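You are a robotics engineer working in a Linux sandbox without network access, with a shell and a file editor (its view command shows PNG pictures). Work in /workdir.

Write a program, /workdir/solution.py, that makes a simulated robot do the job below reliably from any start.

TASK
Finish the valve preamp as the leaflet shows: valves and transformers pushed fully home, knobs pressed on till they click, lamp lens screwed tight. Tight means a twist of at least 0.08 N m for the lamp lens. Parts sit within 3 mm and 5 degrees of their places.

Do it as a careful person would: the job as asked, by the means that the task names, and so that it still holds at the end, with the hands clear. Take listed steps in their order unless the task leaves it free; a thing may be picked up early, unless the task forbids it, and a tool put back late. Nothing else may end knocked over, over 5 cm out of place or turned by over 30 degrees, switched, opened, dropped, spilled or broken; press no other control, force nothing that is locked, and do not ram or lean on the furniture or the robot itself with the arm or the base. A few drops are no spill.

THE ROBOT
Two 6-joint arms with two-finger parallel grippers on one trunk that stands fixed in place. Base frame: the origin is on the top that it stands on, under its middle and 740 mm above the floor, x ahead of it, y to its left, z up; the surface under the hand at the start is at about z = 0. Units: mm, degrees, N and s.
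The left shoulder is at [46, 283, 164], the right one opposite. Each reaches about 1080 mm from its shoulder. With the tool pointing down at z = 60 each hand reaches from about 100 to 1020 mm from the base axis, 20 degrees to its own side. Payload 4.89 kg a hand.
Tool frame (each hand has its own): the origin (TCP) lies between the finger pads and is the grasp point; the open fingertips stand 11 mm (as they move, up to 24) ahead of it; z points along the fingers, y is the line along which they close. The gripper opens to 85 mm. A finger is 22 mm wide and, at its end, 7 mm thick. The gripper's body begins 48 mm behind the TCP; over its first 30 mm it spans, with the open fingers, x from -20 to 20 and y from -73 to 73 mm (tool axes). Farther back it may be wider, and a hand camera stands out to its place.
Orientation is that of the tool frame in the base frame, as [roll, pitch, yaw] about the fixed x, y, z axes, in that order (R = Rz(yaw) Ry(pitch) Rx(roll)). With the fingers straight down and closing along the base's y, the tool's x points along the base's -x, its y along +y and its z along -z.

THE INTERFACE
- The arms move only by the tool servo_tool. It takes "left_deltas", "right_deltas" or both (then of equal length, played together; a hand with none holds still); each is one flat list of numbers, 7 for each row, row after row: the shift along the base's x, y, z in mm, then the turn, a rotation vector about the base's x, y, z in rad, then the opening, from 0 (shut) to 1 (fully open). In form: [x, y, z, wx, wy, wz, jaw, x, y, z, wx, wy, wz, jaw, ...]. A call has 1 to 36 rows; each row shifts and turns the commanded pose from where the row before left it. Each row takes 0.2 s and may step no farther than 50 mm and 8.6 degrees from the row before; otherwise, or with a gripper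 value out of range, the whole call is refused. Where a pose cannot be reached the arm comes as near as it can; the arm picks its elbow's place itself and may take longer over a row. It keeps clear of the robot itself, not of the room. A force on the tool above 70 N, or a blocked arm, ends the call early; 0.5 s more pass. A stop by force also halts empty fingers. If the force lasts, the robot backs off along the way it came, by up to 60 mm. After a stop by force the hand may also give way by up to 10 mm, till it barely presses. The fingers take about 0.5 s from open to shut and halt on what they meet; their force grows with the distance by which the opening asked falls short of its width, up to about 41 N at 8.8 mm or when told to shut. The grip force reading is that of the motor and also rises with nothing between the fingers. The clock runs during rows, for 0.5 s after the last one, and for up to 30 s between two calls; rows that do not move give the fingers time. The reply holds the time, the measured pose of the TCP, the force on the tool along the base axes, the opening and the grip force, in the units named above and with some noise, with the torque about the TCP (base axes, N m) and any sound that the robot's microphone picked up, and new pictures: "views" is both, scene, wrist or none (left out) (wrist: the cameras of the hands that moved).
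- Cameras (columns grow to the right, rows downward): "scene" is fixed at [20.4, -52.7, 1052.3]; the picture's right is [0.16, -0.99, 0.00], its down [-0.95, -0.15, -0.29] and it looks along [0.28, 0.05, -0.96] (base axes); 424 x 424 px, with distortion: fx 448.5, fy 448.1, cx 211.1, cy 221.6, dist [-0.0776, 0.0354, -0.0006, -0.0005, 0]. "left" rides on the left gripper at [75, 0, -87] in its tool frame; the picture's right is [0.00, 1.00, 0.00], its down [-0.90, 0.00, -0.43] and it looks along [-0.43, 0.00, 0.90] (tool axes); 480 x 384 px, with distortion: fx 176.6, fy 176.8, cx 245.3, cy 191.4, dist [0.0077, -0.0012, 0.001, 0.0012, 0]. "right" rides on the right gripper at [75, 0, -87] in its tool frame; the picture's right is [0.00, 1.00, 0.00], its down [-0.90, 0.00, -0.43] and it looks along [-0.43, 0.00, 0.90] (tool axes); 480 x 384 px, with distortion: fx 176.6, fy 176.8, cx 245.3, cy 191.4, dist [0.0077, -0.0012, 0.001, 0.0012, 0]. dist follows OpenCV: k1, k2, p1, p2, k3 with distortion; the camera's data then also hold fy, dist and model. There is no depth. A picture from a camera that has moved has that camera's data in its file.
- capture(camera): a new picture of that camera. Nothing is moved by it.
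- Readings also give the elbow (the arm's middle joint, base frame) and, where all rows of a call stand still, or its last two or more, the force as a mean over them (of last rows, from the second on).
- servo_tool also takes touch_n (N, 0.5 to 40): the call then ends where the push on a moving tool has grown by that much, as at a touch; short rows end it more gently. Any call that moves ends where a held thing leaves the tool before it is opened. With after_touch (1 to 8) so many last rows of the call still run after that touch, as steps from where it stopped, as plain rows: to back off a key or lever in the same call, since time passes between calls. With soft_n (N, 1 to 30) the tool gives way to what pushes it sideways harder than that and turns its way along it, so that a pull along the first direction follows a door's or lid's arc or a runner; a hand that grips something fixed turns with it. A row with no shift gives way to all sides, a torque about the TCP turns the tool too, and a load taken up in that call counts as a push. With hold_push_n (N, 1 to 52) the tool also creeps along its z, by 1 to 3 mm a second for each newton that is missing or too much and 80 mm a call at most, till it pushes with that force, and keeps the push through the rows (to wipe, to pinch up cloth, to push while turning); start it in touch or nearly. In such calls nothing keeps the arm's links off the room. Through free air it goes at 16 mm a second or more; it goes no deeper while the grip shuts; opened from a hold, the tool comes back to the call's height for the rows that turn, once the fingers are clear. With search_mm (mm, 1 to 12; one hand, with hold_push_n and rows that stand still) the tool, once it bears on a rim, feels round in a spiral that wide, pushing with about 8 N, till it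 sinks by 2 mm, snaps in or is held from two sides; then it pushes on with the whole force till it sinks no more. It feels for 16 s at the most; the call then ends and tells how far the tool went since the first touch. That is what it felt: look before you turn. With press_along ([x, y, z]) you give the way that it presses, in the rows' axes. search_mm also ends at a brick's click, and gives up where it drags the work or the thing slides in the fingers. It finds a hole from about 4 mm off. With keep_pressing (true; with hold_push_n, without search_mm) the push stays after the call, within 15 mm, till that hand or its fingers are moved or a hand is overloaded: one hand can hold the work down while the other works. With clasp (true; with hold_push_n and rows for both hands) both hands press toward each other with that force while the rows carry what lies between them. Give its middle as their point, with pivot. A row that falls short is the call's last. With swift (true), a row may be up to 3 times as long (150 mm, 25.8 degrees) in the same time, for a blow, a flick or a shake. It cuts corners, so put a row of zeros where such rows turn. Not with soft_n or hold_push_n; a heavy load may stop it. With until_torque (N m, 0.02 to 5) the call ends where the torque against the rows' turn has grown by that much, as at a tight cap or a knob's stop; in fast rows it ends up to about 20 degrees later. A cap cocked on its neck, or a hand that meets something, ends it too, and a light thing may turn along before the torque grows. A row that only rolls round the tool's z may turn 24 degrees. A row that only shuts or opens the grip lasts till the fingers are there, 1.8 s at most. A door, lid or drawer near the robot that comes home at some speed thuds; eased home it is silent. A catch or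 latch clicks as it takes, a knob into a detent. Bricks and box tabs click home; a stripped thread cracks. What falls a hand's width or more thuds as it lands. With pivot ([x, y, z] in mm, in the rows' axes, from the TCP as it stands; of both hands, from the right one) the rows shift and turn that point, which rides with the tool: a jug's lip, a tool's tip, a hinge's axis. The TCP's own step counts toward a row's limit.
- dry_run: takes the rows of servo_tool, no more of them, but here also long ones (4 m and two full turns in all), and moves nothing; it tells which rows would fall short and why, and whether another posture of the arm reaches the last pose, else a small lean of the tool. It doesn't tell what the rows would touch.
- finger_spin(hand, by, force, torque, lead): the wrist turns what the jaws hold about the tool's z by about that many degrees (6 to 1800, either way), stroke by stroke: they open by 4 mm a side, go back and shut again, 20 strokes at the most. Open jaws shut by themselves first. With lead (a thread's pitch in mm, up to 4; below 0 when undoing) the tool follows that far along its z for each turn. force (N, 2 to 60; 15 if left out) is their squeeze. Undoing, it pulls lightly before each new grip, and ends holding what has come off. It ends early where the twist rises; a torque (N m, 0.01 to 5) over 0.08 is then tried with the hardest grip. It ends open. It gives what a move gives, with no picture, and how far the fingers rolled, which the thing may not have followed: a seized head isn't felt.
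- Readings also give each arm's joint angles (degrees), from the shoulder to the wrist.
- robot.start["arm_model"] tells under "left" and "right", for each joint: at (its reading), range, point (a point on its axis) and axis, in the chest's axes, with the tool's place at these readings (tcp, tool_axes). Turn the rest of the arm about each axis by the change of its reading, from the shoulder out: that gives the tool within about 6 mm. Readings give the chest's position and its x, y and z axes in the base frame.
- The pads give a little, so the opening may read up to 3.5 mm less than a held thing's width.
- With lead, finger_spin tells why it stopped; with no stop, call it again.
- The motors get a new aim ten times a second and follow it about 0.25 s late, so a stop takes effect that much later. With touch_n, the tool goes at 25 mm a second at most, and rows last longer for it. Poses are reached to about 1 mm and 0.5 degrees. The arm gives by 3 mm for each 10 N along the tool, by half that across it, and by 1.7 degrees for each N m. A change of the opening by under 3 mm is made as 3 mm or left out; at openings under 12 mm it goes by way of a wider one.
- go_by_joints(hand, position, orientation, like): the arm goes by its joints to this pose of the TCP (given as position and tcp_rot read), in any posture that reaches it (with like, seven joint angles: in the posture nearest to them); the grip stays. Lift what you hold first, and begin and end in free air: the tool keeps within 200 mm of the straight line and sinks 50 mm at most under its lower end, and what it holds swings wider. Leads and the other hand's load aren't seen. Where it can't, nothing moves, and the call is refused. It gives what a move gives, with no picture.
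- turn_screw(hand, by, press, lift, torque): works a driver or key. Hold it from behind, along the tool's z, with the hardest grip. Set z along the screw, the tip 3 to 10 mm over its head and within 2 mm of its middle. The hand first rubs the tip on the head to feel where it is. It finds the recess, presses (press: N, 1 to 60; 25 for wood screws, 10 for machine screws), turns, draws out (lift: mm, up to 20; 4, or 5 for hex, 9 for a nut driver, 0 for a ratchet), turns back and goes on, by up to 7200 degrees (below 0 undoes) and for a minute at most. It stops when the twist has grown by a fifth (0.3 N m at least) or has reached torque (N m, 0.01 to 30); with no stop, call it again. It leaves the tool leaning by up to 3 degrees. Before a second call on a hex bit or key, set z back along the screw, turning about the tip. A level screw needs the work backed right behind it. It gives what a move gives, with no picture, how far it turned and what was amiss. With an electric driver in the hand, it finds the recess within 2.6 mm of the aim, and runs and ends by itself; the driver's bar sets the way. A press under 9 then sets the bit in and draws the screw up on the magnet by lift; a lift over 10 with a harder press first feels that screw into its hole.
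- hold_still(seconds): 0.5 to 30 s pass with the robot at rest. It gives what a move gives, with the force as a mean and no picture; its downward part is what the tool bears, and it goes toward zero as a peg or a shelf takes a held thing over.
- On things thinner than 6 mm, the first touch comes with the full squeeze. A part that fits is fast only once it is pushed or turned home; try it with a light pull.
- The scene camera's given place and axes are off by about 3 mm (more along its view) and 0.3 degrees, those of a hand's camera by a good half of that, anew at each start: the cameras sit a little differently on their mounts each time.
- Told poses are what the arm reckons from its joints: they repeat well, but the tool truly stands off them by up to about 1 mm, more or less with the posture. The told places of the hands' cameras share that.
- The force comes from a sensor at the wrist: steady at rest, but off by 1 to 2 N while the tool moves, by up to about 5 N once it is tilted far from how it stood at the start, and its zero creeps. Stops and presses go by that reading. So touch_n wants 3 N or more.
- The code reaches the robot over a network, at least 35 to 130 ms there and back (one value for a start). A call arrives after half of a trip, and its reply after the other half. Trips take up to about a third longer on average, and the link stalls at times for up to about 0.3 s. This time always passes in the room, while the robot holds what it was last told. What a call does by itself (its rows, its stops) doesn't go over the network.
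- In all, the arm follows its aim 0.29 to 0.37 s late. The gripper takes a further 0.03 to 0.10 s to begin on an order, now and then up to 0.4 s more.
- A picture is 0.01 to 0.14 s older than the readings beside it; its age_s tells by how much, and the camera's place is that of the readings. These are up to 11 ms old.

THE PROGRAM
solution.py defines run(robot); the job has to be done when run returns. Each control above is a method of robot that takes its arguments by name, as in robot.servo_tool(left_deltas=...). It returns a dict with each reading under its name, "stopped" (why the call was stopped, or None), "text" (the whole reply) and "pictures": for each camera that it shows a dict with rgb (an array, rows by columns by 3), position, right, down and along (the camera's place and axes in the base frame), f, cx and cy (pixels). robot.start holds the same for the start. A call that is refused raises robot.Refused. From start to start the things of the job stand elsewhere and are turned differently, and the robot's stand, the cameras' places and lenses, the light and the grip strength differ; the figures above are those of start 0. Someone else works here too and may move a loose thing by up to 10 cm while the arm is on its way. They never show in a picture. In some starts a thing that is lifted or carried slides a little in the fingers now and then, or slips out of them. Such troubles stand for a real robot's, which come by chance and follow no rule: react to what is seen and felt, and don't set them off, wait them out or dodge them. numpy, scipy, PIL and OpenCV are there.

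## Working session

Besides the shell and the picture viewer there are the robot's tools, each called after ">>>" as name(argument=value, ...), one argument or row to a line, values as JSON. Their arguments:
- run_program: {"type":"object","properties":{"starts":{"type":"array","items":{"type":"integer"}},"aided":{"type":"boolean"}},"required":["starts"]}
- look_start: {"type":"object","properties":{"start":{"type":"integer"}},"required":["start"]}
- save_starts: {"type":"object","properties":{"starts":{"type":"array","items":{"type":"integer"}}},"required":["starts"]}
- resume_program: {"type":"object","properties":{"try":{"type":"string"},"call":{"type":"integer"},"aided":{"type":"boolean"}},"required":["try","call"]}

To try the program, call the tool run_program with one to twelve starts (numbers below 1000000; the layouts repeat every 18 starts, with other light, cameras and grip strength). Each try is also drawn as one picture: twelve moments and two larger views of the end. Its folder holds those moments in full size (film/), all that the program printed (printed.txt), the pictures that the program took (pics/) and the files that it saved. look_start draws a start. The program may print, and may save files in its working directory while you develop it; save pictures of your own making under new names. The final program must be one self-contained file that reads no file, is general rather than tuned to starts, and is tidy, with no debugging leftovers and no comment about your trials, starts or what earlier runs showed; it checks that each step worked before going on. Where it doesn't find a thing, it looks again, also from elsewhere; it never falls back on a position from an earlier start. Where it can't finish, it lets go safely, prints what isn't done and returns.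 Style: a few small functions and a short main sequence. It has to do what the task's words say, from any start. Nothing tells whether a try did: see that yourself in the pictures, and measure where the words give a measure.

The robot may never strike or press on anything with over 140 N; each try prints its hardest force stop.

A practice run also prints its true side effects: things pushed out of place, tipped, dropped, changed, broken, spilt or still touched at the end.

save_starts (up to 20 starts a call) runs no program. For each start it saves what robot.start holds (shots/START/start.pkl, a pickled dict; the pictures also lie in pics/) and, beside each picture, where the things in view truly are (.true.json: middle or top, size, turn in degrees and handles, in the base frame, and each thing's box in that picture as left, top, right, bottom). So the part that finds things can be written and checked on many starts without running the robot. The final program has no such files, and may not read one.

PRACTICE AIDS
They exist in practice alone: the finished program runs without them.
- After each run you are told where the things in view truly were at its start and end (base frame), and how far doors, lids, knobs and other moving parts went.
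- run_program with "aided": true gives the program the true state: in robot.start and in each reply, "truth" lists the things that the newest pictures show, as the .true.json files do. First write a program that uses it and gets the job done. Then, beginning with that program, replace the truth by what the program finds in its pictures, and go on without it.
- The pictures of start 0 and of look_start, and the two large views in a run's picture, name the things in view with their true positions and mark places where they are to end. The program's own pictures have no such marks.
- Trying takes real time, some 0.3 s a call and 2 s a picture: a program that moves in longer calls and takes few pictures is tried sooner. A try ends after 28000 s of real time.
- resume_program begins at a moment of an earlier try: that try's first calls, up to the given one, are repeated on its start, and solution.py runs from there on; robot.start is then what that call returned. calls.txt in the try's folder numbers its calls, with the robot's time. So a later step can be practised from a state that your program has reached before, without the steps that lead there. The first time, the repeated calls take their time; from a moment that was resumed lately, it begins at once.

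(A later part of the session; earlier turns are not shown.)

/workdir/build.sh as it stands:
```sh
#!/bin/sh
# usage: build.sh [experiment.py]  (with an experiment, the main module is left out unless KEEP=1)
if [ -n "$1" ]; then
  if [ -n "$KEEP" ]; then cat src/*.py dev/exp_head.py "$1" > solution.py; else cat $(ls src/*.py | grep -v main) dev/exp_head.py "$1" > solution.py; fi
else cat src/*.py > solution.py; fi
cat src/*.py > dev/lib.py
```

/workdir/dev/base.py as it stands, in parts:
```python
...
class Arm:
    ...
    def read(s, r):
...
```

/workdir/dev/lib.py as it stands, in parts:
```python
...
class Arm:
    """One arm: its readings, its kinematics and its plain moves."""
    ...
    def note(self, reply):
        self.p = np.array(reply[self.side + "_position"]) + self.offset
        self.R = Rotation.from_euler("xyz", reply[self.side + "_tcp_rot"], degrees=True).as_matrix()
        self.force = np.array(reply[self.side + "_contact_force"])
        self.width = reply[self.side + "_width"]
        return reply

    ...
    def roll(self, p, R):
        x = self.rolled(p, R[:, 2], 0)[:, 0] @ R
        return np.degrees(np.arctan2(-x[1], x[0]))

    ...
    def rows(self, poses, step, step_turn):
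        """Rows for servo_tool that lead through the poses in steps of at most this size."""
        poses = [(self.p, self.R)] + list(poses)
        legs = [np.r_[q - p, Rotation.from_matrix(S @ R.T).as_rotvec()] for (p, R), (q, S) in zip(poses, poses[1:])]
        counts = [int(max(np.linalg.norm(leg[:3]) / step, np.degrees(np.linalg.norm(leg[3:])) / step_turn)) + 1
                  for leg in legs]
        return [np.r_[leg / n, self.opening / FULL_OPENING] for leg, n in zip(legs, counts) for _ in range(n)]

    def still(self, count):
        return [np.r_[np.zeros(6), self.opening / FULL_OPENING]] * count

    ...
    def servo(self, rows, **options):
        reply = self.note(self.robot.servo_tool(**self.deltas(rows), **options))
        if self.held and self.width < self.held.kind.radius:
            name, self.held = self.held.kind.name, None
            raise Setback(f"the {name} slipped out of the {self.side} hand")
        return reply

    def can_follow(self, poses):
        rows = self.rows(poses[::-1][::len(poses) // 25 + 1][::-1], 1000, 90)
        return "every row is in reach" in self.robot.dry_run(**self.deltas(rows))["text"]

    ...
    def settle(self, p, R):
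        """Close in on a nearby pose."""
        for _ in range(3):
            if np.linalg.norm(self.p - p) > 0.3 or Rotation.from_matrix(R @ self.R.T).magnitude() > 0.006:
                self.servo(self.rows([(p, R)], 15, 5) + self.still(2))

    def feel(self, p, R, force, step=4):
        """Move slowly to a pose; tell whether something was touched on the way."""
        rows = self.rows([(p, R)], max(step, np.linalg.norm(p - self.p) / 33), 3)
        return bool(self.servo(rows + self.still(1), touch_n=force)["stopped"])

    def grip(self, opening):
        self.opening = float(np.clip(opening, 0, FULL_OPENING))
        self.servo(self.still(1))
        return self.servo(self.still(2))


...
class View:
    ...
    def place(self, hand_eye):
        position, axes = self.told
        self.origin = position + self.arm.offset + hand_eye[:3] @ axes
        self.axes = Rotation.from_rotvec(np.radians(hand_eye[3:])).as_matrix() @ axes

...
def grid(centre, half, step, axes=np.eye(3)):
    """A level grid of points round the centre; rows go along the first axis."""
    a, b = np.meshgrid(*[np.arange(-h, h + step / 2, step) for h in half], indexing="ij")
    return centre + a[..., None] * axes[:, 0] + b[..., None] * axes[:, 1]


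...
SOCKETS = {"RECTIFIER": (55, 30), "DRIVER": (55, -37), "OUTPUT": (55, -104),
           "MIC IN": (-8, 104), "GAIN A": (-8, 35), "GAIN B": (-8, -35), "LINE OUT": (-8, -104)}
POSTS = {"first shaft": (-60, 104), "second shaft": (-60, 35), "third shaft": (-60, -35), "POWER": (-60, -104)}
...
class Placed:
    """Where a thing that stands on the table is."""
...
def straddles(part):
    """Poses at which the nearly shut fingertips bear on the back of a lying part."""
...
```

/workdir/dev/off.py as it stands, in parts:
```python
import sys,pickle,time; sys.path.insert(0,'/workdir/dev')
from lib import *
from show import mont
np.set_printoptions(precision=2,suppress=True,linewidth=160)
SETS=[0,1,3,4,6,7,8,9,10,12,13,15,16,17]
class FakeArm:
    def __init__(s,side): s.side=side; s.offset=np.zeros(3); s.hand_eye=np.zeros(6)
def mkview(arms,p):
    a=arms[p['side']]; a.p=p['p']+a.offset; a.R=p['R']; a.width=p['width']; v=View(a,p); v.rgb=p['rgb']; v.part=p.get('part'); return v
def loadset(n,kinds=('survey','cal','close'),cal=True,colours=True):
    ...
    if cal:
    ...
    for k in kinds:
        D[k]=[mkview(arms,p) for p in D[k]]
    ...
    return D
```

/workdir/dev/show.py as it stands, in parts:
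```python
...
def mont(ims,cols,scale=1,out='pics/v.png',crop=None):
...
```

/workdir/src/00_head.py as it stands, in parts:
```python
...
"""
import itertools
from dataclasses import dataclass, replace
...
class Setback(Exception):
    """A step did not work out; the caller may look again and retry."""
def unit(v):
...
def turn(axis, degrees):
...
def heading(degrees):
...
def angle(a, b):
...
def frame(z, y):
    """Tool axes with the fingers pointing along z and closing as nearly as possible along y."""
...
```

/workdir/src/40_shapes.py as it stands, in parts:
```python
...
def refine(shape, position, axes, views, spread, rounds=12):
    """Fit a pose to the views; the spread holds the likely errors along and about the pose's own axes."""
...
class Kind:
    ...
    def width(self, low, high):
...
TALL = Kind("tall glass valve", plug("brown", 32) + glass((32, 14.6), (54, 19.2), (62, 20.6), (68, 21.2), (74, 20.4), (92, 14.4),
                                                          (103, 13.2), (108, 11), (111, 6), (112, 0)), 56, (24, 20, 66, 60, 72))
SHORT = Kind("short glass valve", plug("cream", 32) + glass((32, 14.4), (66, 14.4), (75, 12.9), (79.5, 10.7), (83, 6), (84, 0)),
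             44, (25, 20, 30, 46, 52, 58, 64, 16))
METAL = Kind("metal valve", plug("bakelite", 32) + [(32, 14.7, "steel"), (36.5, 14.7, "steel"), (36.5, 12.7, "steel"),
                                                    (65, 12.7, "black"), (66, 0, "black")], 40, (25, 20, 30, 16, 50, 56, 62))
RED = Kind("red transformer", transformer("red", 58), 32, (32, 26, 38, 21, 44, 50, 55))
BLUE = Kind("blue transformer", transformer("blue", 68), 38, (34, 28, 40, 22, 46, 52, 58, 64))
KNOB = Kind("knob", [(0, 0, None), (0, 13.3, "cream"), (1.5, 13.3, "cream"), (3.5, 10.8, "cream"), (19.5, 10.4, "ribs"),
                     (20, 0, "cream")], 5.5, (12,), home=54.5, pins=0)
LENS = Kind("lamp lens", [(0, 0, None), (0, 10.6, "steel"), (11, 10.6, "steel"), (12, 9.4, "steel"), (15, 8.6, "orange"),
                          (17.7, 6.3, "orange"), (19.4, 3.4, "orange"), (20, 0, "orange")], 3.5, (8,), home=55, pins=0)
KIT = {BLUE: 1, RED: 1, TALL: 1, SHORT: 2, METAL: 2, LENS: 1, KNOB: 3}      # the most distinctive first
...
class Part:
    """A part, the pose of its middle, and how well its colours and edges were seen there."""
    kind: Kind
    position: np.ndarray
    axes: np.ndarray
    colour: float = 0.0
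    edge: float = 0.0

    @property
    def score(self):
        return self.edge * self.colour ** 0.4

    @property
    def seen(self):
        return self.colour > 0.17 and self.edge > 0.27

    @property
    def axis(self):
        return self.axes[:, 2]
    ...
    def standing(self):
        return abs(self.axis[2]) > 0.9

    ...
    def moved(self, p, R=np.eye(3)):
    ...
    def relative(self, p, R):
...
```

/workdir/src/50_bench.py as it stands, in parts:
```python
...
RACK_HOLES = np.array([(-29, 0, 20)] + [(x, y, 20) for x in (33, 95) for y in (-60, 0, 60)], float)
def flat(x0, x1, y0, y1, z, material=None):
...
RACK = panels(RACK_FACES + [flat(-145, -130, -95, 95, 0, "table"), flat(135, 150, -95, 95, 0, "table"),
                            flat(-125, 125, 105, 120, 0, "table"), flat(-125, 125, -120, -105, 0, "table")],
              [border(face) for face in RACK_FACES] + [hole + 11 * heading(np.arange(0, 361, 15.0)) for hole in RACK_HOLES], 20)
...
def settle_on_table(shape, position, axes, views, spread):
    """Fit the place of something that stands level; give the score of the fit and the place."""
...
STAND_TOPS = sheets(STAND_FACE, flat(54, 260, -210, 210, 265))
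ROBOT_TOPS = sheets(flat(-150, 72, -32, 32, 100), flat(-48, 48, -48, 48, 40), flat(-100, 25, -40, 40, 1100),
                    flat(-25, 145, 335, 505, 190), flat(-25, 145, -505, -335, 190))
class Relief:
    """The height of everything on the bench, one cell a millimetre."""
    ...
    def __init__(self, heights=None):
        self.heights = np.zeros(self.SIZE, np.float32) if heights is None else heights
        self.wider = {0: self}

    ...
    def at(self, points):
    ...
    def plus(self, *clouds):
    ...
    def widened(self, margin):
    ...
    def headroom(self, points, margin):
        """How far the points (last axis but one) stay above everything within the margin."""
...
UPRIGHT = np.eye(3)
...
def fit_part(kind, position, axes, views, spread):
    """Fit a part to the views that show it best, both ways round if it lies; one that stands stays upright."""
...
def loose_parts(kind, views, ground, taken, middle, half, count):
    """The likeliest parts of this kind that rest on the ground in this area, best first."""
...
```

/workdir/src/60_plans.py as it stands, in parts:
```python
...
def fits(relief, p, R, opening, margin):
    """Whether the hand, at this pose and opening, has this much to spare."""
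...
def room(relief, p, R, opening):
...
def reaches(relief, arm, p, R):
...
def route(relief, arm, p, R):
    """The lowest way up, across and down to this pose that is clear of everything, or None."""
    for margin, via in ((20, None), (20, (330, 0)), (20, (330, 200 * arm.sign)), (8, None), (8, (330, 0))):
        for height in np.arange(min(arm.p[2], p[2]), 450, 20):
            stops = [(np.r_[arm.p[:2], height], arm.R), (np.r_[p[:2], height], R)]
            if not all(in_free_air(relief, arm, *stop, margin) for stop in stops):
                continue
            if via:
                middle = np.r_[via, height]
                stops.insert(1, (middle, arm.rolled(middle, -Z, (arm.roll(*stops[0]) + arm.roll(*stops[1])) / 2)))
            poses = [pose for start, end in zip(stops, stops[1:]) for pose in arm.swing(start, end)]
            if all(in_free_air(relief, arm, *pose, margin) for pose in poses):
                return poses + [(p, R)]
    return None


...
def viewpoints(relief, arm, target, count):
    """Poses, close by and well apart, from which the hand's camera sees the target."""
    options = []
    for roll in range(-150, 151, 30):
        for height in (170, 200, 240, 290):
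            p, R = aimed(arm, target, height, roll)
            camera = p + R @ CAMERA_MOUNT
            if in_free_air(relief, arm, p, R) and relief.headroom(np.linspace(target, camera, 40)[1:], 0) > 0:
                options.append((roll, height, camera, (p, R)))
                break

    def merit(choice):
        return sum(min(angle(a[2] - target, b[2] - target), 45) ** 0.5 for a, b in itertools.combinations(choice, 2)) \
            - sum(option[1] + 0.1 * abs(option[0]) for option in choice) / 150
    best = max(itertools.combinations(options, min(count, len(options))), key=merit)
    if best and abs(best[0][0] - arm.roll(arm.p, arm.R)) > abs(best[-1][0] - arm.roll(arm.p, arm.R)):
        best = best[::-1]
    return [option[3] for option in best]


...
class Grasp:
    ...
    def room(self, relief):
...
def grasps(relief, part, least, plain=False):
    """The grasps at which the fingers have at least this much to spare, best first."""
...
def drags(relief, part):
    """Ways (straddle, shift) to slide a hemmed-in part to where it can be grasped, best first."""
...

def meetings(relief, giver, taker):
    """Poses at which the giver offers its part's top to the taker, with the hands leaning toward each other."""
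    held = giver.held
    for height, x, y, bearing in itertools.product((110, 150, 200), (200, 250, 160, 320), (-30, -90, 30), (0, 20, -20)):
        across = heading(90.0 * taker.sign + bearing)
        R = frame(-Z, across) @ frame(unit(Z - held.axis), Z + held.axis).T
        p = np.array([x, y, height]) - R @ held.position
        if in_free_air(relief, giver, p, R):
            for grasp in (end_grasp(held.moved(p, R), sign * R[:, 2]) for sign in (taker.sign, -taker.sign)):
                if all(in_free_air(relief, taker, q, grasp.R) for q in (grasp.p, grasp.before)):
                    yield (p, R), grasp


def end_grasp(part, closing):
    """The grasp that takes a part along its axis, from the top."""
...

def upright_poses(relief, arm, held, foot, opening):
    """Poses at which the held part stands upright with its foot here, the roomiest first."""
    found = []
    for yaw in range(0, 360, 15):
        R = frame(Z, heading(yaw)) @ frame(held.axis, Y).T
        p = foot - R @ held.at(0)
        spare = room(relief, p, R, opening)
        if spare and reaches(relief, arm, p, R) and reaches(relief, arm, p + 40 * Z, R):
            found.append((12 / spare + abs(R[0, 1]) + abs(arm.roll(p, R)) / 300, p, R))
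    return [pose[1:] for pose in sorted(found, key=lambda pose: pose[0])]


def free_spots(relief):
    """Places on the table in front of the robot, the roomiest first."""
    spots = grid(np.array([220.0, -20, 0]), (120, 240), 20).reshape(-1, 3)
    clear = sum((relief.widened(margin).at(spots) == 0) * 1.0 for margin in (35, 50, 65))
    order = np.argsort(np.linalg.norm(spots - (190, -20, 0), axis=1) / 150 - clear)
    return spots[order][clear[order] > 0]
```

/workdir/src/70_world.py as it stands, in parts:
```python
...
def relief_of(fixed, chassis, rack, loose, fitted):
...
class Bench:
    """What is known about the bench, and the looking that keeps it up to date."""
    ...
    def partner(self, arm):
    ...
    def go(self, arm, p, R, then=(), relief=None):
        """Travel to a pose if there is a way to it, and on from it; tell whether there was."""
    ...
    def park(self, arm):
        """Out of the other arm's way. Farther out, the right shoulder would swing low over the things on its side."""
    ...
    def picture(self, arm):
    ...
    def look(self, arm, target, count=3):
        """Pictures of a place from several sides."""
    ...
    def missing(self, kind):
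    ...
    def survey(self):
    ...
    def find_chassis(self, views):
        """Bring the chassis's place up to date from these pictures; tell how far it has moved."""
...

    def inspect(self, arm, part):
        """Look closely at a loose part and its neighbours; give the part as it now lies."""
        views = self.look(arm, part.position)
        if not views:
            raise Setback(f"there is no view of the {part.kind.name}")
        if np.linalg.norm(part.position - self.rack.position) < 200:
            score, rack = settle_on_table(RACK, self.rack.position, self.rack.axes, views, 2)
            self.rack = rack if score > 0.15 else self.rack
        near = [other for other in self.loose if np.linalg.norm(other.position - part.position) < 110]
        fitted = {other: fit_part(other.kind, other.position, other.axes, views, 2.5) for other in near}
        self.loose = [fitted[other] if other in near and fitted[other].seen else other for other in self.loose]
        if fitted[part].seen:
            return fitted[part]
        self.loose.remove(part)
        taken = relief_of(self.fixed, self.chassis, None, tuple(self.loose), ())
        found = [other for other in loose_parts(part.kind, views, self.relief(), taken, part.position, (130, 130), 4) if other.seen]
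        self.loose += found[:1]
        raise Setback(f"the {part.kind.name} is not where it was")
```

```bash
cd /workdir
python - <<'E'
import re
def sub(f,a,b):
    s=open(f).read(); assert s.count(a)==1,(f,a,s.count(a)); open(f,'w').write(s.replace(a,b))
sub('src/50_bench.py','flat(-100, 25, -40, 40, 1100)','flat(-100, -15, -25, 25, 1100)')
sub('src/60_plans.py','''    """The lowest way up, across and down to this pose that is clear of everything, or None."""
    for margin, via in ((20, None), (20, (330, 0)), (20, (330, 200 * arm.sign)), (8, None), (8, (330, 0))):
        for height in np.arange(min(arm.p[2], p[2]), 450, 20):
''','''    """A way up, across and down to this pose that is clear of everything, or None."""
    level = max(arm.p[2], p[2])
    for margin, via in ((20, None), (20, (330, 0)), (20, (330, 200 * arm.sign)), (8, None), (8, (330, 0))):
        for height in np.r_[level:450:20, level - 20:60:-20]:
''')
sub('src/60_plans.py','return poses + [(p, R)]','return poses[:1] * 2 + poses + poses[-1:] * 2 + [(p, R)]')
sub('src/60_plans.py','''def meetings(relief, giver, taker):
    """Poses at which the giver offers its part's top to the taker, with the hands leaning toward each other."""
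    held = giver.held
''','''def meetings(relief, giver, taker, held):
    """Poses at which the giver offers its part's top to the taker, with the hands leaning toward each other."""
''')
s=open('src/60_plans.py').read()
a=s.index('def upright_poses'); b=s.index('def free_spots')
s=s[:a]+'''def placings(relief, arm, held, middle):
    """Poses at which the held part has its middle here, the roomiest first. It stands if it is held from the top."""
    found = []
    opening = held.kind.width(held.kind.hold if held.standing else 0, held.kind.length) + 9
    for toward in heading(np.arange(0.0, 360, 15)):
        R = frame(Z, toward) @ frame(held.axis, Y).T if held.standing else frame(toward, Z) @ frame(held.axis, -Z).T
        p = middle - R @ held.position
        spare = room(relief, p, R, opening)
        if spare and reaches(relief, arm, p, R) and reaches(relief, arm, p + 40 * Z, R):
            found.append((12 / spare + abs(R[0, 1]) + abs(arm.roll(p, R)) / 300, p, R))
    return [pose[1:] for pose in sorted(found, key=lambda pose: pose[0])]


def gripped(part, p, R):
    """The part in the frame of a tool at this pose, once the pads have centred it."""
    held = part.relative(p, R)
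    return replace(held, position=held.position * (1, 0, 1), axes=frame(unit(held.axis * (1, 0, 1)), Y))


def way_out(relief, part, grasp):
    """A small shift that takes a grasped part out from under whatever it lies against."""
    skin = part.skin[::23]

    def crowding(shift):
        return (relief.widened(8).at(skin + shift) > skin[:, 2] + 20).mean() + np.linalg.norm(shift) / 1000
    shifts = [shift for shift in 12 * heading(np.arange(0.0, 360, 30)) if fits(relief, grasp.p + shift, grasp.R, grasp.width, 2)
              and (relief.at(skin + shift) < np.maximum(skin[:, 2], 0) + 3).all()]
    return min([0 * Z] + shifts, key=crowding)


'''+s[b:]
open('src/60_plans.py','w').write(s)
sub('src/40_shapes.py','''    edge: float = 0.0

    @property
    def score''','''    edge: float = 0.0
    inspected: bool = False

    @property
    def score''')
sub('src/40_shapes.py','return abs(self.axis[2]) > 0.9','return abs(self.axis[2]) > 0.75')
s=open('src/70_world.py').read()
a=s.index('    def inspect')
s=s[:a]+'''    def inspect(self, arm, part):
        """Look closely at a loose part and its neighbours, and note how they lie."""
        views = self.look(arm, part.position)
        self.loose.remove(part)
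        if not views:
            raise Setback(f"there is no view of the {part.kind.name}")
        if np.linalg.norm(part.position - self.rack.position) < 200:
            score, rack = settle_on_table(RACK, self.rack.position, self.rack.axes, views, 2)
            self.rack = rack if score > 0.15 else self.rack
        for k, other in enumerate(self.loose):
            if np.linalg.norm(other.position - part.position) < 110 and not other.inspected:
                fit = fit_part(other.kind, other.position, other.axes, views, 2)
                self.loose[k] = fit if fit.seen else other
        taken = relief_of(self.fixed, self.chassis, None, tuple(self.loose), ())
        for half in (24, 136):
            best = max([fit_part(part.kind, part.position, part.axes, views, 2.5)]
                       + loose_parts(part.kind, views, self.relief(), taken, part.position, (half, half), 3), key=lambda fit: fit.score)
            if best.seen:
                self.loose.append(replace(best, inspected=np.linalg.norm(best.position - part.position) < 40))
                return
        raise Setback(f"the {part.kind.name} is not where it was")
'''
open('src/70_world.py','w').write(s)
E
cat > src/75_ways.py <<'E'


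# ---------------------------------------------------------------- choosing what to do

@dataclass
class Way:
    """One handling of a part. Without a finisher, it is only carried, or slid by the shift, to where there is room."""
    arm: Arm
    part: Part
    grasp: Grasp
    finisher: Arm = None
    shift: np.ndarray = None


def seated(kind, seat):
    """A part that is home, in the chassis's frame."""
    return Part(kind, np.r_[(SOCKETS | POSTS)[seat], kind.home + kind.length / 2], UPRIGHT)


def can_reach(relief, arm, grasp):
    poses = reaches(relief, arm, grasp.p, grasp.R) and route(relief, arm, grasp.before, grasp.R)
    return bool(poses) and arm.can_follow(poses + [(grasp.p, grasp.R)])


def finishers(bench, kind, seat):
    """The arms that can bring such a part home."""
    home = seated(kind, seat).moved(bench.chassis.position, bench.chassis.axes)
    grasp = end_grasp(home, Y)
    return [arm for arm in bench.arms if placings(bench.relief(), arm, gripped(home, grasp.p, grasp.R), home.position)]


def direct_ways(bench, part, arms, least):
    """Ways to take a part straight to its seat. One that lies is passed from hand to hand to set it upright."""
    relief = bench.relief(part)
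    if not part.kind.pins and np.ptp(relief.at(part.skin)) > 1:      # it may stand askew
        return
    for grasp, finisher in itertools.product(grasps(relief, part, least), arms):
        arm = finisher if part.standing else bench.partner(finisher)
        if grasp.direct and can_reach(relief, arm, grasp) \
                and (part.standing or any(meetings(relief, arm, finisher, gripped(part, grasp.p, grasp.R)))):
            yield Way(arm, part, grasp, finisher)


def clearing_ways(bench, part, least):
    """Ways to get a part out of a tight place."""
    relief = bench.relief(part)
    for grasp, arm in itertools.product(grasps(relief, part, least), bench.arms):
        if can_reach(relief, arm, grasp):
            yield Way(arm, part, grasp)
    for (hold, shift), arm in itertools.product(drags(relief, part), bench.arms):
        if reaches(relief, arm, hold.p + shift, hold.R) and can_reach(relief, arm, hold):
            yield Way(arm, part, hold, shift=shift)


def blockers(bench, part):
    """The neighbours without which this part could be got at."""
    for other in bench.loose:
        if other is not part and np.linalg.norm(other.position - part.position) < 120:
            relief = bench.relief(part, other)
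            if grasps(relief, part, 3) or drags(relief, part):
                yield other


def ways(bench, kind, arms):
    """All ways to get on with a part of this kind, the safest first."""
    parts = sorted((part for part in bench.loose if part.kind is kind), key=lambda part: not part.inspected)
    for least in (3, 2, 1):
        for part in parts:
            yield from direct_ways(bench, part, arms, least)
        for part in parts:
            yield from clearing_ways(bench, part, least)
        for part in parts:
            for other in blockers(bench, part):
                yield from clearing_ways(bench, other, least)
E
cat > src/80_work.py <<'E'


# ---------------------------------------------------------------- handling the parts

def close_in(bench, way):
    """Bring the open hand to just short of a part and see that it is still there; give how far off it is."""
    arm, part, grasp = way.arm, way.part, way.grasp
    bench.park(bench.partner(arm))
    arm.grip(grasp.opening)
    if not bench.go(arm, grasp.before, grasp.R):
        raise Setback(f"there is no way to the {part.kind.name}")
    arm.settle(grasp.before, grasp.R)
    spread = (2, 2, 0, 0, 0, 0) if part.standing else (2, 0, 2, 0, 3, 0)
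    fit = Part(part.kind, *refine(part.kind.fine, part.position, part.axes, [bench.picture(arm)], spread))
    if fit.colour < 0.1 or np.linalg.norm(fit.position - part.position) > 5:
        part.inspected = False
        raise Setback(f"the {part.kind.name} has moved")
    return fit.position - part.position


def take(arm, part, grasp):
    """Go from just short of a part to round it, and shut the fingers on it."""
    blocked = arm.feel(grasp.p, grasp.R, 6) and np.linalg.norm(arm.p - grasp.p) > 3
    if not blocked:
        arm.grip(0)
    if blocked or not -4.5 < arm.width - grasp.width < 2.5:
        arm.grip(grasp.opening)
        arm.follow([(grasp.before, grasp.R)], 15)
        raise Setback(f"the {arm.side} hand did not get the {part.kind.name}")
    arm.held = gripped(part, arm.p, arm.R)


def pick_up(bench, way):
    arm, part, grasp = way.arm, way.part, way.grasp
    close_in(bench, way)
    part.inspected = False
    take(arm, part, grasp)
    bench.loose.remove(part)
    aside = arm.p + way_out(bench.relief(), part, grasp) + Z
    arm.follow([(aside, arm.R), (aside + 40 * Z, arm.R)], 8)


def slide(bench, way):
    """Press the fingertips on the back of a lying part and draw it along the table."""
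    arm, part, hold = way.arm, way.part, way.grasp
    close_in(bench, way)
    part.inspected = False
    if not arm.feel(hold.p + 6 * hold.R[:, 2], hold.R, 3) or np.linalg.norm(arm.p - hold.p) > 6:
        arm.shift(50 * Z)
        raise Setback(f"the fingers missed the {part.kind.name}")
    start = arm.p
    arm.servo(arm.still(2) + arm.rows([(start + way.shift, arm.R)], 4.3, 5), hold_push_n=6, press_along=[0, 0, -1])
    part.position = part.position + 0.9 * (arm.p - start) * (1, 1, 0)
    bench.loose[bench.loose.index(part)] = replace(part)
    arm.shift(50 * Z, 8)


def bring_over(bench, arm, middles, height):
    """Carry the held part to this far above the first of these places that the arm can reach; give the pose there."""
    bench.park(bench.partner(arm))
    for middle in middles:
        for p, R in placings(bench.relief(), arm, arm.held, middle):
            if bench.go(arm, p + height * Z, R, [(p, R)]):
                arm.settle(p + height * Z, R)
                return p, R
    raise Setback(f"the {arm.side} arm can't bring the {arm.held.kind.name} to its place")


def press_in(arm, force):
    """Push the held part down, feeling round for its hole; tell whether it clicked."""
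    return "snap" in arm.servo(arm.still(8), hold_push_n=force, search_mm=6, press_along=[0, 0, -1])["text"]


def let_go(arm):
    part, arm.held = arm.held.moved(arm.p, arm.R), None
    arm.grip(arm.width + 10)
    return replace(part, inspected=False)


def put_down(bench, arm):
    """Set the held part on a free spot of the table or, if it is an upright plug, in a free hole of the rack."""
    kind = arm.held.kind
    racked = arm.held.standing and kind.pins
    if racked:
        holes = [hole for hole in bench.rack.at(RACK_HOLES) if bench.relief().widened(18).at(hole) < hole[2] + 2]
        middles = [hole + (kind.length / 2 - kind.pins) * Z for hole in holes]
    else:
        middles = free_spots(bench.relief()) + (kind.length / 2 if arm.held.standing else kind.radius) * Z
    p, R = bring_over(bench, arm, middles, 30)
    arm.feel(p - 10 * Z, R, 4, step=2.5)
    if racked and arm.p[2] > p[2] + 6:
        press_in(arm, 8)
    bench.loose.append(let_go(arm))


def check_hold(arm, views):
    """See whether the held part has slid in the fingers, and note how it lies now."""
    part = arm.held.moved(arm.p, arm.R)
    fit = Part(part.kind, *refine(part.kind.fine, part.position, part.axes, views, (3, 0, 4, 0, 5, 0)))
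    if fit.seen and np.linalg.norm(fit.at(0) - part.at(0)) > 3:
        arm.held = fit.relative(arm.p, arm.R)


def hand_over(bench, giver, taker):
    """Pass a part that is held from the side to the other hand, which takes it from the top."""
    relief = bench.relief()
    grasp = next((grasp for pose, grasp in meetings(relief, giver, taker, giver.held)
                  if can_reach(relief, taker, grasp) and bench.go(giver, *pose)), None)
    if grasp is None:
        raise Setback("the hands can't meet")
    taker.grip(grasp.opening)
    if not bench.go(taker, grasp.before - 50 * grasp.R[:, 2], grasp.R):
        raise Setback("the hands can't meet")
    taker.follow([(grasp.before, grasp.R)], 20)
    check_hold(giver, [bench.picture(giver), bench.picture(taker)])
    part = giver.held.moved(giver.p, giver.R)
    grasp = end_grasp(part, grasp.R[:, 1])
    taker.settle(grasp.before, grasp.R)
    take(taker, part, grasp)
    let_go(giver)
    giver.shift(-80 * giver.R[:, 2])


def fetch(bench, kind, seat):
    """Get a part of this kind into a hand that can take it to the seat, making room first if need be."""
    for _ in range(14):
        way = next(ways(bench, kind, finishers(bench, kind, seat)), None)
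        if way is None:
            break
        if not way.part.inspected:
            bench.inspect(way.arm, way.part)
        elif way.shift is not None:
            slide(bench, way)
        else:
            pick_up(bench, way)
            if way.finisher is None:
                put_down(bench, way.arm)
                continue
            if way.finisher is not way.arm:
                hand_over(bench, way.arm, way.finisher)
            return way.finisher
    raise Setback(f"there is no way to get at a {kind.name}")


def free_turn(relief, arm, p, R, opening):
    """How far the open hand can roll back and forth from this pose."""
    def clear(degrees):
        rolled = R @ turn(Z, degrees)
        return fits(relief, p, rolled, opening, 2) and reaches(relief, arm, p, rolled)
    return [max(itertools.takewhile(clear, range(0, 65 * sign, 5 * sign)), key=abs, default=0) for sign in (-1, 1)]


def screw_tight(bench, arm, home):
    """Turn the lens down its thread, stroke by stroke, until it is tight."""
    back, forth = free_turn(bench.relief(), arm, *home, arm.width + 11)
    arm.held = None
    for _ in range(1800 // (forth - back + 1)):
        arm.follow([(arm.p, home[1] @ turn(Z, back))])
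        reply = arm.note(arm.robot.finger_spin(hand=arm.side, by=forth - back, force=20, torque=0.13, lead=1.0))
        arm.opening = arm.width
        if "rose to the torque" in reply["text"]:
            return
    raise Setback("the lens does not get tight")


def fit_home(bench, arm, seat):
    """Bring the held part over its seat, push or screw it home, and see that it sits."""
    kind = arm.held.kind
    part = seated(kind, seat)
    p, R = bring_over(bench, arm, [bench.chassis.at(part.position)], 30)
    view = bench.picture(arm)
    check_hold(arm, [view])
    p, R = bring_over(bench, arm, [bench.chassis.at(part.position)], 30)
    arm.settle(p + 20 * Z, R)
    clicked = press_in(arm, 9 if kind is LENS else 34)
    if kind is LENS:
        if arm.p[2] > p[2] + 7:
            raise Setback("the lens did not find its thread")
        screw_tight(bench, arm, (p, R))
    else:
        if not clicked:
            raise Setback(f"the {kind.name} did not click home")
        let_go(arm)
    bench.fitted.append(part)
    bench.find_chassis(bench.look(arm, bench.chassis.at(part.at(kind.length)) * (1, 1, 1)))


def recover(bench):
    """Empty the hands safely, and look for whatever has been lost."""
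    for arm in bench.arms:
        with suppress(Setback):
            if arm.held:
                put_down(bench, arm)
    if any(bench.missing(kind) for kind in KIT):
        bench.survey()
E
cat > src/90_main.py <<'E'


# ---------------------------------------------------------------- the job

LEAFLET = [(TALL, "RECTIFIER"), (SHORT, "DRIVER"), (SHORT, "OUTPUT"), (METAL, "GAIN A"), (METAL, "GAIN B"),
           (RED, "MIC IN"), (BLUE, "LINE OUT"), (KNOB, "first shaft"), (KNOB, "second shaft"), (KNOB, "third shaft"),
           (LENS, "POWER")]


def persist(bench, step, tries=6):
    """Do a step; after a setback, put things in order and try again."""
    for attempt in range(tries):
        try:
            if attempt and bench.rack:
                recover(bench)
            return step()
        except (Setback, bench.robot.Refused) as why:
            print(f"Setback: {why}")
    raise Setback("too many setbacks")


def run(robot):
    bench, done = Bench(robot), 0
    try:
        persist(bench, bench.get_bearings, 2)
        for kind, seat in LEAFLET:
            persist(bench, lambda: fit_home(bench, fetch(bench, kind, seat), seat))
            done += 1
    except Setback:
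        print("Not done:", ", ".join(f"{kind.name} ({seat})" for kind, seat in LEAFLET[done:]))
    for arm in bench.arms:
        with suppress(Setback, robot.Refused):
            if arm.held:
                put_down(bench, arm)
            bench.park(arm)
E
sed -i 's/^import itertools/import itertools\nfrom contextlib import suppress/' src/00_head.py
cat > dev/t_plan.py <<'E'
from off import *
import gzip, lib
class Rb: start=pickle.load(open('/workdir/shots/0/start.pkl','rb'))
KINDS={k.name:k for k in KIT}
Arm.can_follow=lambda s,poses: True
def follow(s,poses,step=0): s.p,s.R=poses[-1]
Arm.follow=follow; Arm.settle=lambda s,p,R:None
def load(n):
    S=pickle.load(gzip.open(f'/workdir/data/state{n}.pkl.gz','rb')); b=Bench(Rb())
    h=S['fixed'].astype(np.float32); h[:330,800:1000]=0; b.fixed=Relief(h).plus(ROBOT_TOPS)
    b.chassis=Placed(*S['chassis']); b.rack=Placed(*S['rack']); b.loose=[Part(KINDS[k],p,a,c,e) for k,p,a,c,e in S['loose']]
    return b
def tell(w,b):
    g=w.grasp; rel=b.relief(w.part)
    return f"{w.part.kind.name[:3]}@{w.part.position[0]:.0f},{w.part.position[1]:.0f} {w.arm.side[0]} room{g.room(rel)} lean{angle(g.R[:,2],-Z):.0f}"+(f" slide{w.shift[:2].round()}" if w.shift is not None else '')
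if __name__=='__main__':
  for n in map(int,sys.argv[1:]):
    b=load(n); out=[]; t=time.time(); worst=0
    for kind,seat in LEAFLET:
        for k in range(8):
            for a in b.arms: a.held=None; a.width=85; b.park(a)
            t1=time.time(); fin=finishers(b,kind,seat); w=next(ways(b,kind,fin),None); worst=max(worst,time.time()-t1)
            if w is None: out.append(f'NO WAY {kind.name} {[a.side for a in fin]}'); b.loose.remove(next(p for p in b.loose if p.kind is kind)); break
            s=tell(w,b); b.loose.remove(w.part); a=w.arm; a.p,a.R=w.grasp.p+40*Z,w.grasp.R; a.width=w.grasp.width
            if w.shift is not None: out.append(s); b.loose.append(w.part.moved(.9*w.shift)); continue
            a.held=gripped(w.part,w.grasp.p,w.grasp.R); wo=way_out(b.relief(),w.part,w.grasp)
            if w.finisher is None:
                p,R=bring_over(b,a,free_spots(b.relief())+(w.part.kind.length/2 if a.held.standing else w.part.kind.radius)*Z,30)
                b.loose.append(a.held.moved(p,R)); out.append(s+f' carry{p[:2].round()}'+(f' out{wo[:2].round()}' if wo.any() else '')); continue
            f=w.finisher
            if f is not a:
                g=next((g for pose,g in meetings(b.relief(),a,f,a.held) if can_reach(b.relief(),f,g) and b.go(a,*pose)),None)
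                if g is None: out.append('NO MEETING'); break
                f.held=gripped(a.held.moved(a.p,a.R),g.p,g.R); f.p,f.R,f.width=g.p,g.R,g.width; a.held=None; a.p=a.p-80*a.R[:,2]
            try:
                p,R=bring_over(b,f,[b.chassis.at(seated(kind,seat).position)],30); r=room(b.relief(),p,R,f.width+10)
                if r<5: out.append(f'{seat} room{r}')
                if kind is LENS: out.append(f'turn{free_turn(b.relief(),f,p,R,f.width+11)}')
            except Setback as e: out.append(str(e))
            if w.grasp.cost>3.5 or wo.any(): out.append(s+(f' out{wo[:2].round()}' if wo.any() else ''))
            if f.side=='left': out.append('L:'+seat)
            break
        else: out.append('LOOP')
        b.fitted.append(seated(kind,seat))
    print(n,f'{time.time()-t:.0f}s/{worst:.0f}',' | '.join(out),flush=True)
E
./build.sh && cd dev && export OMP_NUM_THREADS=1 && (python t_plan.py 0 1 2 3 4 5 6 7 8 > /tmp/a.txt 2>&1 & python t_plan.py 9 10 11 12 13 14 15 16 17 > /tmp/b.txt 2>&1; wait; cat /tmp/a.txt /tmp/b.txt)
```

```text
0 8s/1 sho@283,-71 l room8 lean25 | met@314,-206 r room8 lean7 carry[ 189. -100.] | met@287,6 r room3 lean24 carry[ 134. -107.] | red@485,75 l room5 lean13 | turn[-45, 45]
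1 89s/80 L:DRIVER | sho@319,116 r room8 lean9 slide[-64.   0.] | sho@262,116 l room3 lean9 | the right arm can't bring the red transformer to its place | red@436,-139 l room5 lean3 out[-6. 10.] | kno@483,210 r room8 lean15 carry[165. -20.] | NO WAY lamp lens ['right', 'left']
2 9s/3 red@215,76 r room8 lean2 carry[166. 120.] out[ -6. -10.] | NO WAY short glass valve ['right', 'left'] | blu@325,-165 l room3 lean27 carry[ 154. -100.] | kno@432,65 r room3 lean0 | L:third shaft | turn[-45, 45]
3 7s/3 sho@284,-164 l room8 lean25 | NO WAY short glass valve ['right', 'left'] | met@280,-24 l room3 lean12 | L:second shaft | kno@616,-165 r room5 lean15 carry[165. -20.] | turn[-45, 45]
9 8s/1 sho@342,-124 l room3 lean11 | met@534,-65 l room5 lean4 | the right arm can't bring the red transformer to its place | turn[-45, 45]
10 8s/1 sho@284,-108 l room8 lean14 | met@292,-228 l room3 lean9 carry[209.  80.] | blu@369,24 r room8 lean25 slide[136.   2.] | blu@491,26 l room5 lean19 | kno@270,12 r room8 lean0 carry[ 160. -100.] | turn[-45, 45]bash:  4011 Killed                     python t_plan.py 9 10 11 12 13 14 15 16 17 > /tmp/b.txt 2>&1
bash:  4010 Killed                     python t_plan.py 0 1 2 3 4 5 6 7 8 > /tmp/a.txt 2>&1
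```

```bash
cd /workdir && python - <<'E'
def sub(f,a,b):
    s=open(f).read(); assert s.count(a)==1,(f,a,s.count(a)); open(f,'w').write(s.replace(a,b))
sub('src/50_bench.py','self.wider = {0: self}','self.wider = {}')
sub('src/60_plans.py','relief.headroom(np.linspace(target, camera, 40)[1:], 0) > 0','relief.headroom(np.linspace(target, camera, 40)[1:], 1) > 0')
sub('src/75_ways.py','''    grasp = end_grasp(home, Y)
    return [arm for arm in bench.arms if placings(bench.relief(), arm, gripped(home, grasp.p, grasp.R), home.position)]
''','''    relief, grasp = bench.relief(), end_grasp(home, Y)
    return [arm for arm in bench.arms
            if any(can_reach(relief, arm, replace(grasp, p=p, R=R, back=kind.length + 60))
                   for p, R in placings(relief, arm, gripped(home, grasp.p, grasp.R), home.position))]
''')
E
cat > dev/t_rel.py <<'E'
from t_plan import *
def pic(b,c,half=110,s=3):
    rel=b.relief(); G=grid(np.r_[c[:2],0],(half,half),1)[::-1,::-1]; h=rel.at(G)
    im=cv2.applyColorMap(np.clip(h*3,0,255).astype(np.uint8),cv2.COLORMAP_TURBO)[...,::-1]
    return cv2.resize(np.ascontiguousarray(im),None,fx=s,fy=s,interpolation=cv2.INTER_NEAREST)
if __name__=='__main__':
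    ims=[]
    for a in sys.argv[1:]:
        n,x,y=map(int,a.split(',')); ims.append(pic(load(n),np.array([x,y,0.]),s=2))
    mont(ims,4,1)
E
cat dev/show.py; ./build.sh; cd dev; python t_rel.py 1,300,-90 2,300,20 3,430,30 16,430,-190
```

```text
import sys,pickle,numpy as np,cv2
from PIL import Image
def load(f):
    if f.endswith('.pkl'): return pickle.load(open(f,'rb'))['rgb']
    return np.array(Image.open(f).convert('RGB'))
def mont(ims,cols,scale=1,out='pics/v.png',crop=None):
    if crop: ims=[i[crop[1]:crop[3],crop[0]:crop[2]] for i in ims]
    ims=[cv2.resize(np.ascontiguousarray(i),None,fx=scale,fy=scale,interpolation=cv2.INTER_CUBIC) for i in ims]
    h=max(i.shape[0] for i in ims);w=max(i.shape[1] for i in ims)
    rows=(len(ims)+cols-1)//cols
    W=np.zeros((rows*h,cols*w,3),np.uint8)
    for k,i in enumerate(ims):
        if i.ndim==2: i=np.dstack([i]*3)
        W[k//cols*h:k//cols*h+i.shape[0],k%cols*w:k%cols*w+i.shape[1]]=i
    Image.fromarray(W).save(out)
if __name__=='__main__':
    out,cols,scale=sys.argv[1],int(sys.argv[2]),float(sys.argv[3])
    fs=sys.argv[4:];crop=None
    if ',' in fs[0]: crop=[int(x) for x in fs[0].split(',')];fs=fs[1:]
    mont([load(f) for f in fs],cols,scale,out,crop)Traceback (most recent call last):
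  File "/workdir/dev/t_rel.py", line 10, in <module>
    mont(ims,4,1)
    ~~~~^^^^^^^^^
  File "/workdir/dev/show.py", line 15, in mont
    Image.fromarray(W).save(out)
    ~~~~~~~~~~~~~~~~~~~~~~~^^^^^
    fp = builtins.open(filename, "w+b")
FileNotFoundError: [Errno 2] No such file or directory: 'pics/v.png'
```

```bash
cd /workdir; sed -i "s#out='pics/v.png'#out='/workdir/pics/v.png'#" dev/show.py; python dev/t_rel.py 1,300,-90 2,300,20 3,430,30 16,430,-190
```

```text
(no output)
```

View /workdir/pics/v.png

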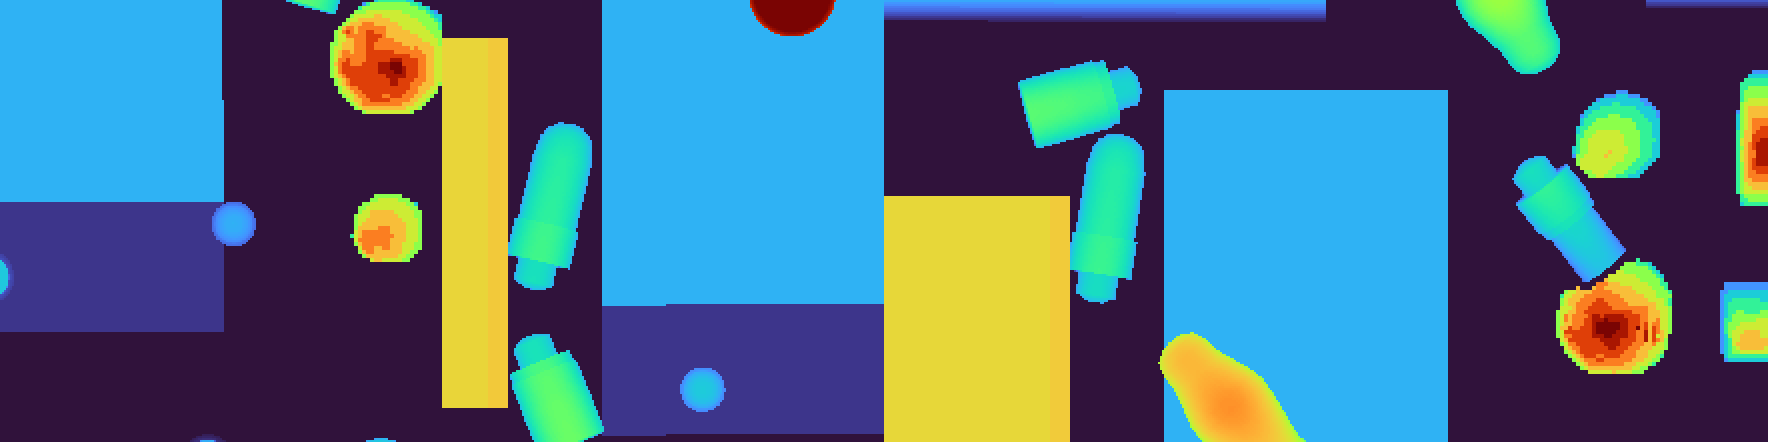

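```bash
cd /workdir/dev; cat > t_dbg.py <<'E'
from t_plan import *
for n,x,y in ((2,330,10),(3,430,25)):
    b=load(n); part=min(b.loose,key=lambda p:np.hypot(p.position[0]-x,p.position[1]-y)); red=[p for p in b.loose if p.kind is RED][0]
    rel=b.relief(part,red); print(part.position,part.axis)
    for h in straddles(part):
        r=room(rel,h.p,h.R,h.opening)
        if r: print(round((h.p-part.at(0))@part.axis),round(angle(h.R[:,2],-Z)),round(h.opening),r,end=' | ')
    print(); skin=part.skin[::23]; skin[:,2]=np.maximum(skin[:,2],0)+1.5
    for bear in (0,180):
        print(bear,[((rel.at(skin+d*heading(bear*1.))>skin[:,2]).sum().item(),len(grasps(rel,part.moved(d*heading(bear*1.)),5,True)),len(grasps(rel,part.moved(d*heading(bear*1.)),3))) for d in range(0,145,16)])
E
python t_dbg.py
```

```text
[307.4   75.8   17.05] [ 0.97 -0.23 -0.03]
25 25 19 3 | 25 25 13 5 | 25 25 19 3 | 25 25 13 5 | 20 25 19 2 | 20 25 13 5 | 20 25 19 2 | 20 25 13 5 | 30 12 13 1 | 30 25 19 3 | 30 25 13 5 | 30 12 13 1 | 30 25 19 3 | 30 25 13 5 | 46 2 12 1 | 46 12 17 3 | 46 12 12 5 | 46 25 17 3 | 46 25 12 8 | 46 2 12 1 | 46 12 17 3 | 46 12 12 5 | 46 25 17 3 | 46 25 12 8 | 52 2 12 2 | 52 12 17 3 | 52 12 12 5 | 52 25 17 1 | 52 25 12 8 | 52 2 12 2 | 52 12 17 3 | 52 12 12 5 | 52 25 17 1 | 52 25 12 8 | 58 2 17 1 | 58 2 12 3 | 58 12 17 5 | 58 12 12 8 | 58 25 12 8 | 58 2 17 1 | 58 2 12 3 | 58 12 17 5 | 58 12 12 8 | 64 2 17 2 | 64 2 12 5 | 64 12 17 5 | 64 12 12 8 | 64 25 12 8 | 64 2 17 2 | 64 2 12 5 | 64 12 17 5 | 64 12 12 8 | 16 25 19 1 | 16 25 13 3 | 16 25 19 1 | 16 25 13 3 | 
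0 [(1, 0, 0), (1, 0, 0), (1, 0, 0), (1, 0, 0), (1, 0, 0), (103, 0, 0), (111, 0, 2), (66, 0, 3), (64, 0, 11), (290, 0, 6)]
180 [(1, 0, 0), (1, 0, 0), (1, 0, 0), (1, 0, 0), (1, 0, 0), (0, 0, 0), (0, 0, 15), (0, 14, 183), (0, 24, 282), (0, 36, 437)]
[431.5   28.51  16.59] [ 0.99 -0.16 -0.02]
25 25 19 2 | 25 25 13 5 | 25 25 19 2 | 25 25 13 5 | 20 25 19 1 | 20 25 13 3 | 20 25 19 1 | 20 25 13 3 | 30 25 19 3 | 30 25 13 5 | 30 25 19 3 | 30 25 13 5 | 46 12 12 3 | 46 25 17 5 | 46 25 12 8 | 46 12 12 3 | 46 25 17 5 | 46 25 12 8 | 52 12 17 1 | 52 12 12 3 | 52 25 17 5 | 52 25 12 8 | 52 12 17 1 | 52 12 12 3 | 52 25 17 5 | 52 25 12 8 | 58 12 17 2 | 58 12 12 5 | 58 25 17 5 | 58 25 12 8 | 58 12 17 2 | 58 12 12 5 | 58 25 17 5 | 58 25 12 8 | 64 1 17 3 | 64 1 12 3 | 64 12 17 3 | 64 12 12 3 | 64 12 17 5 | 64 12 12 5 | 64 25 17 3 | 64 25 12 3 | 64 25 17 3 | 64 25 12 8 | 64 1 17 3 | 64 1 12 3 | 64 12 17 5 | 64 12 12 5 | 64 12 17 3 | 64 12 12 3 | 64 25 17 3 | 64 25 12 8 | 64 25 17 3 | 64 25 12 3 | 16 25 13 3 | 16 25 13 3 | 
0 [(6, 0, 0), (6, 0, 3), (6, 0, 4), (0, 0, 10), (5, 0, 29), (271, 0, 42), (450, 0, 37), (638, 0, 18), (837, 0, 0), (1090, 0, 0)]
180 [(6, 0, 0), (6, 0, 0), (6, 0, 0), (6, 0, 0), (6, 0, 0), (6, 0, 0), (6, 0, 0), (6, 0, 0), (6, 0, 0), (6, 0, 0)]
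```

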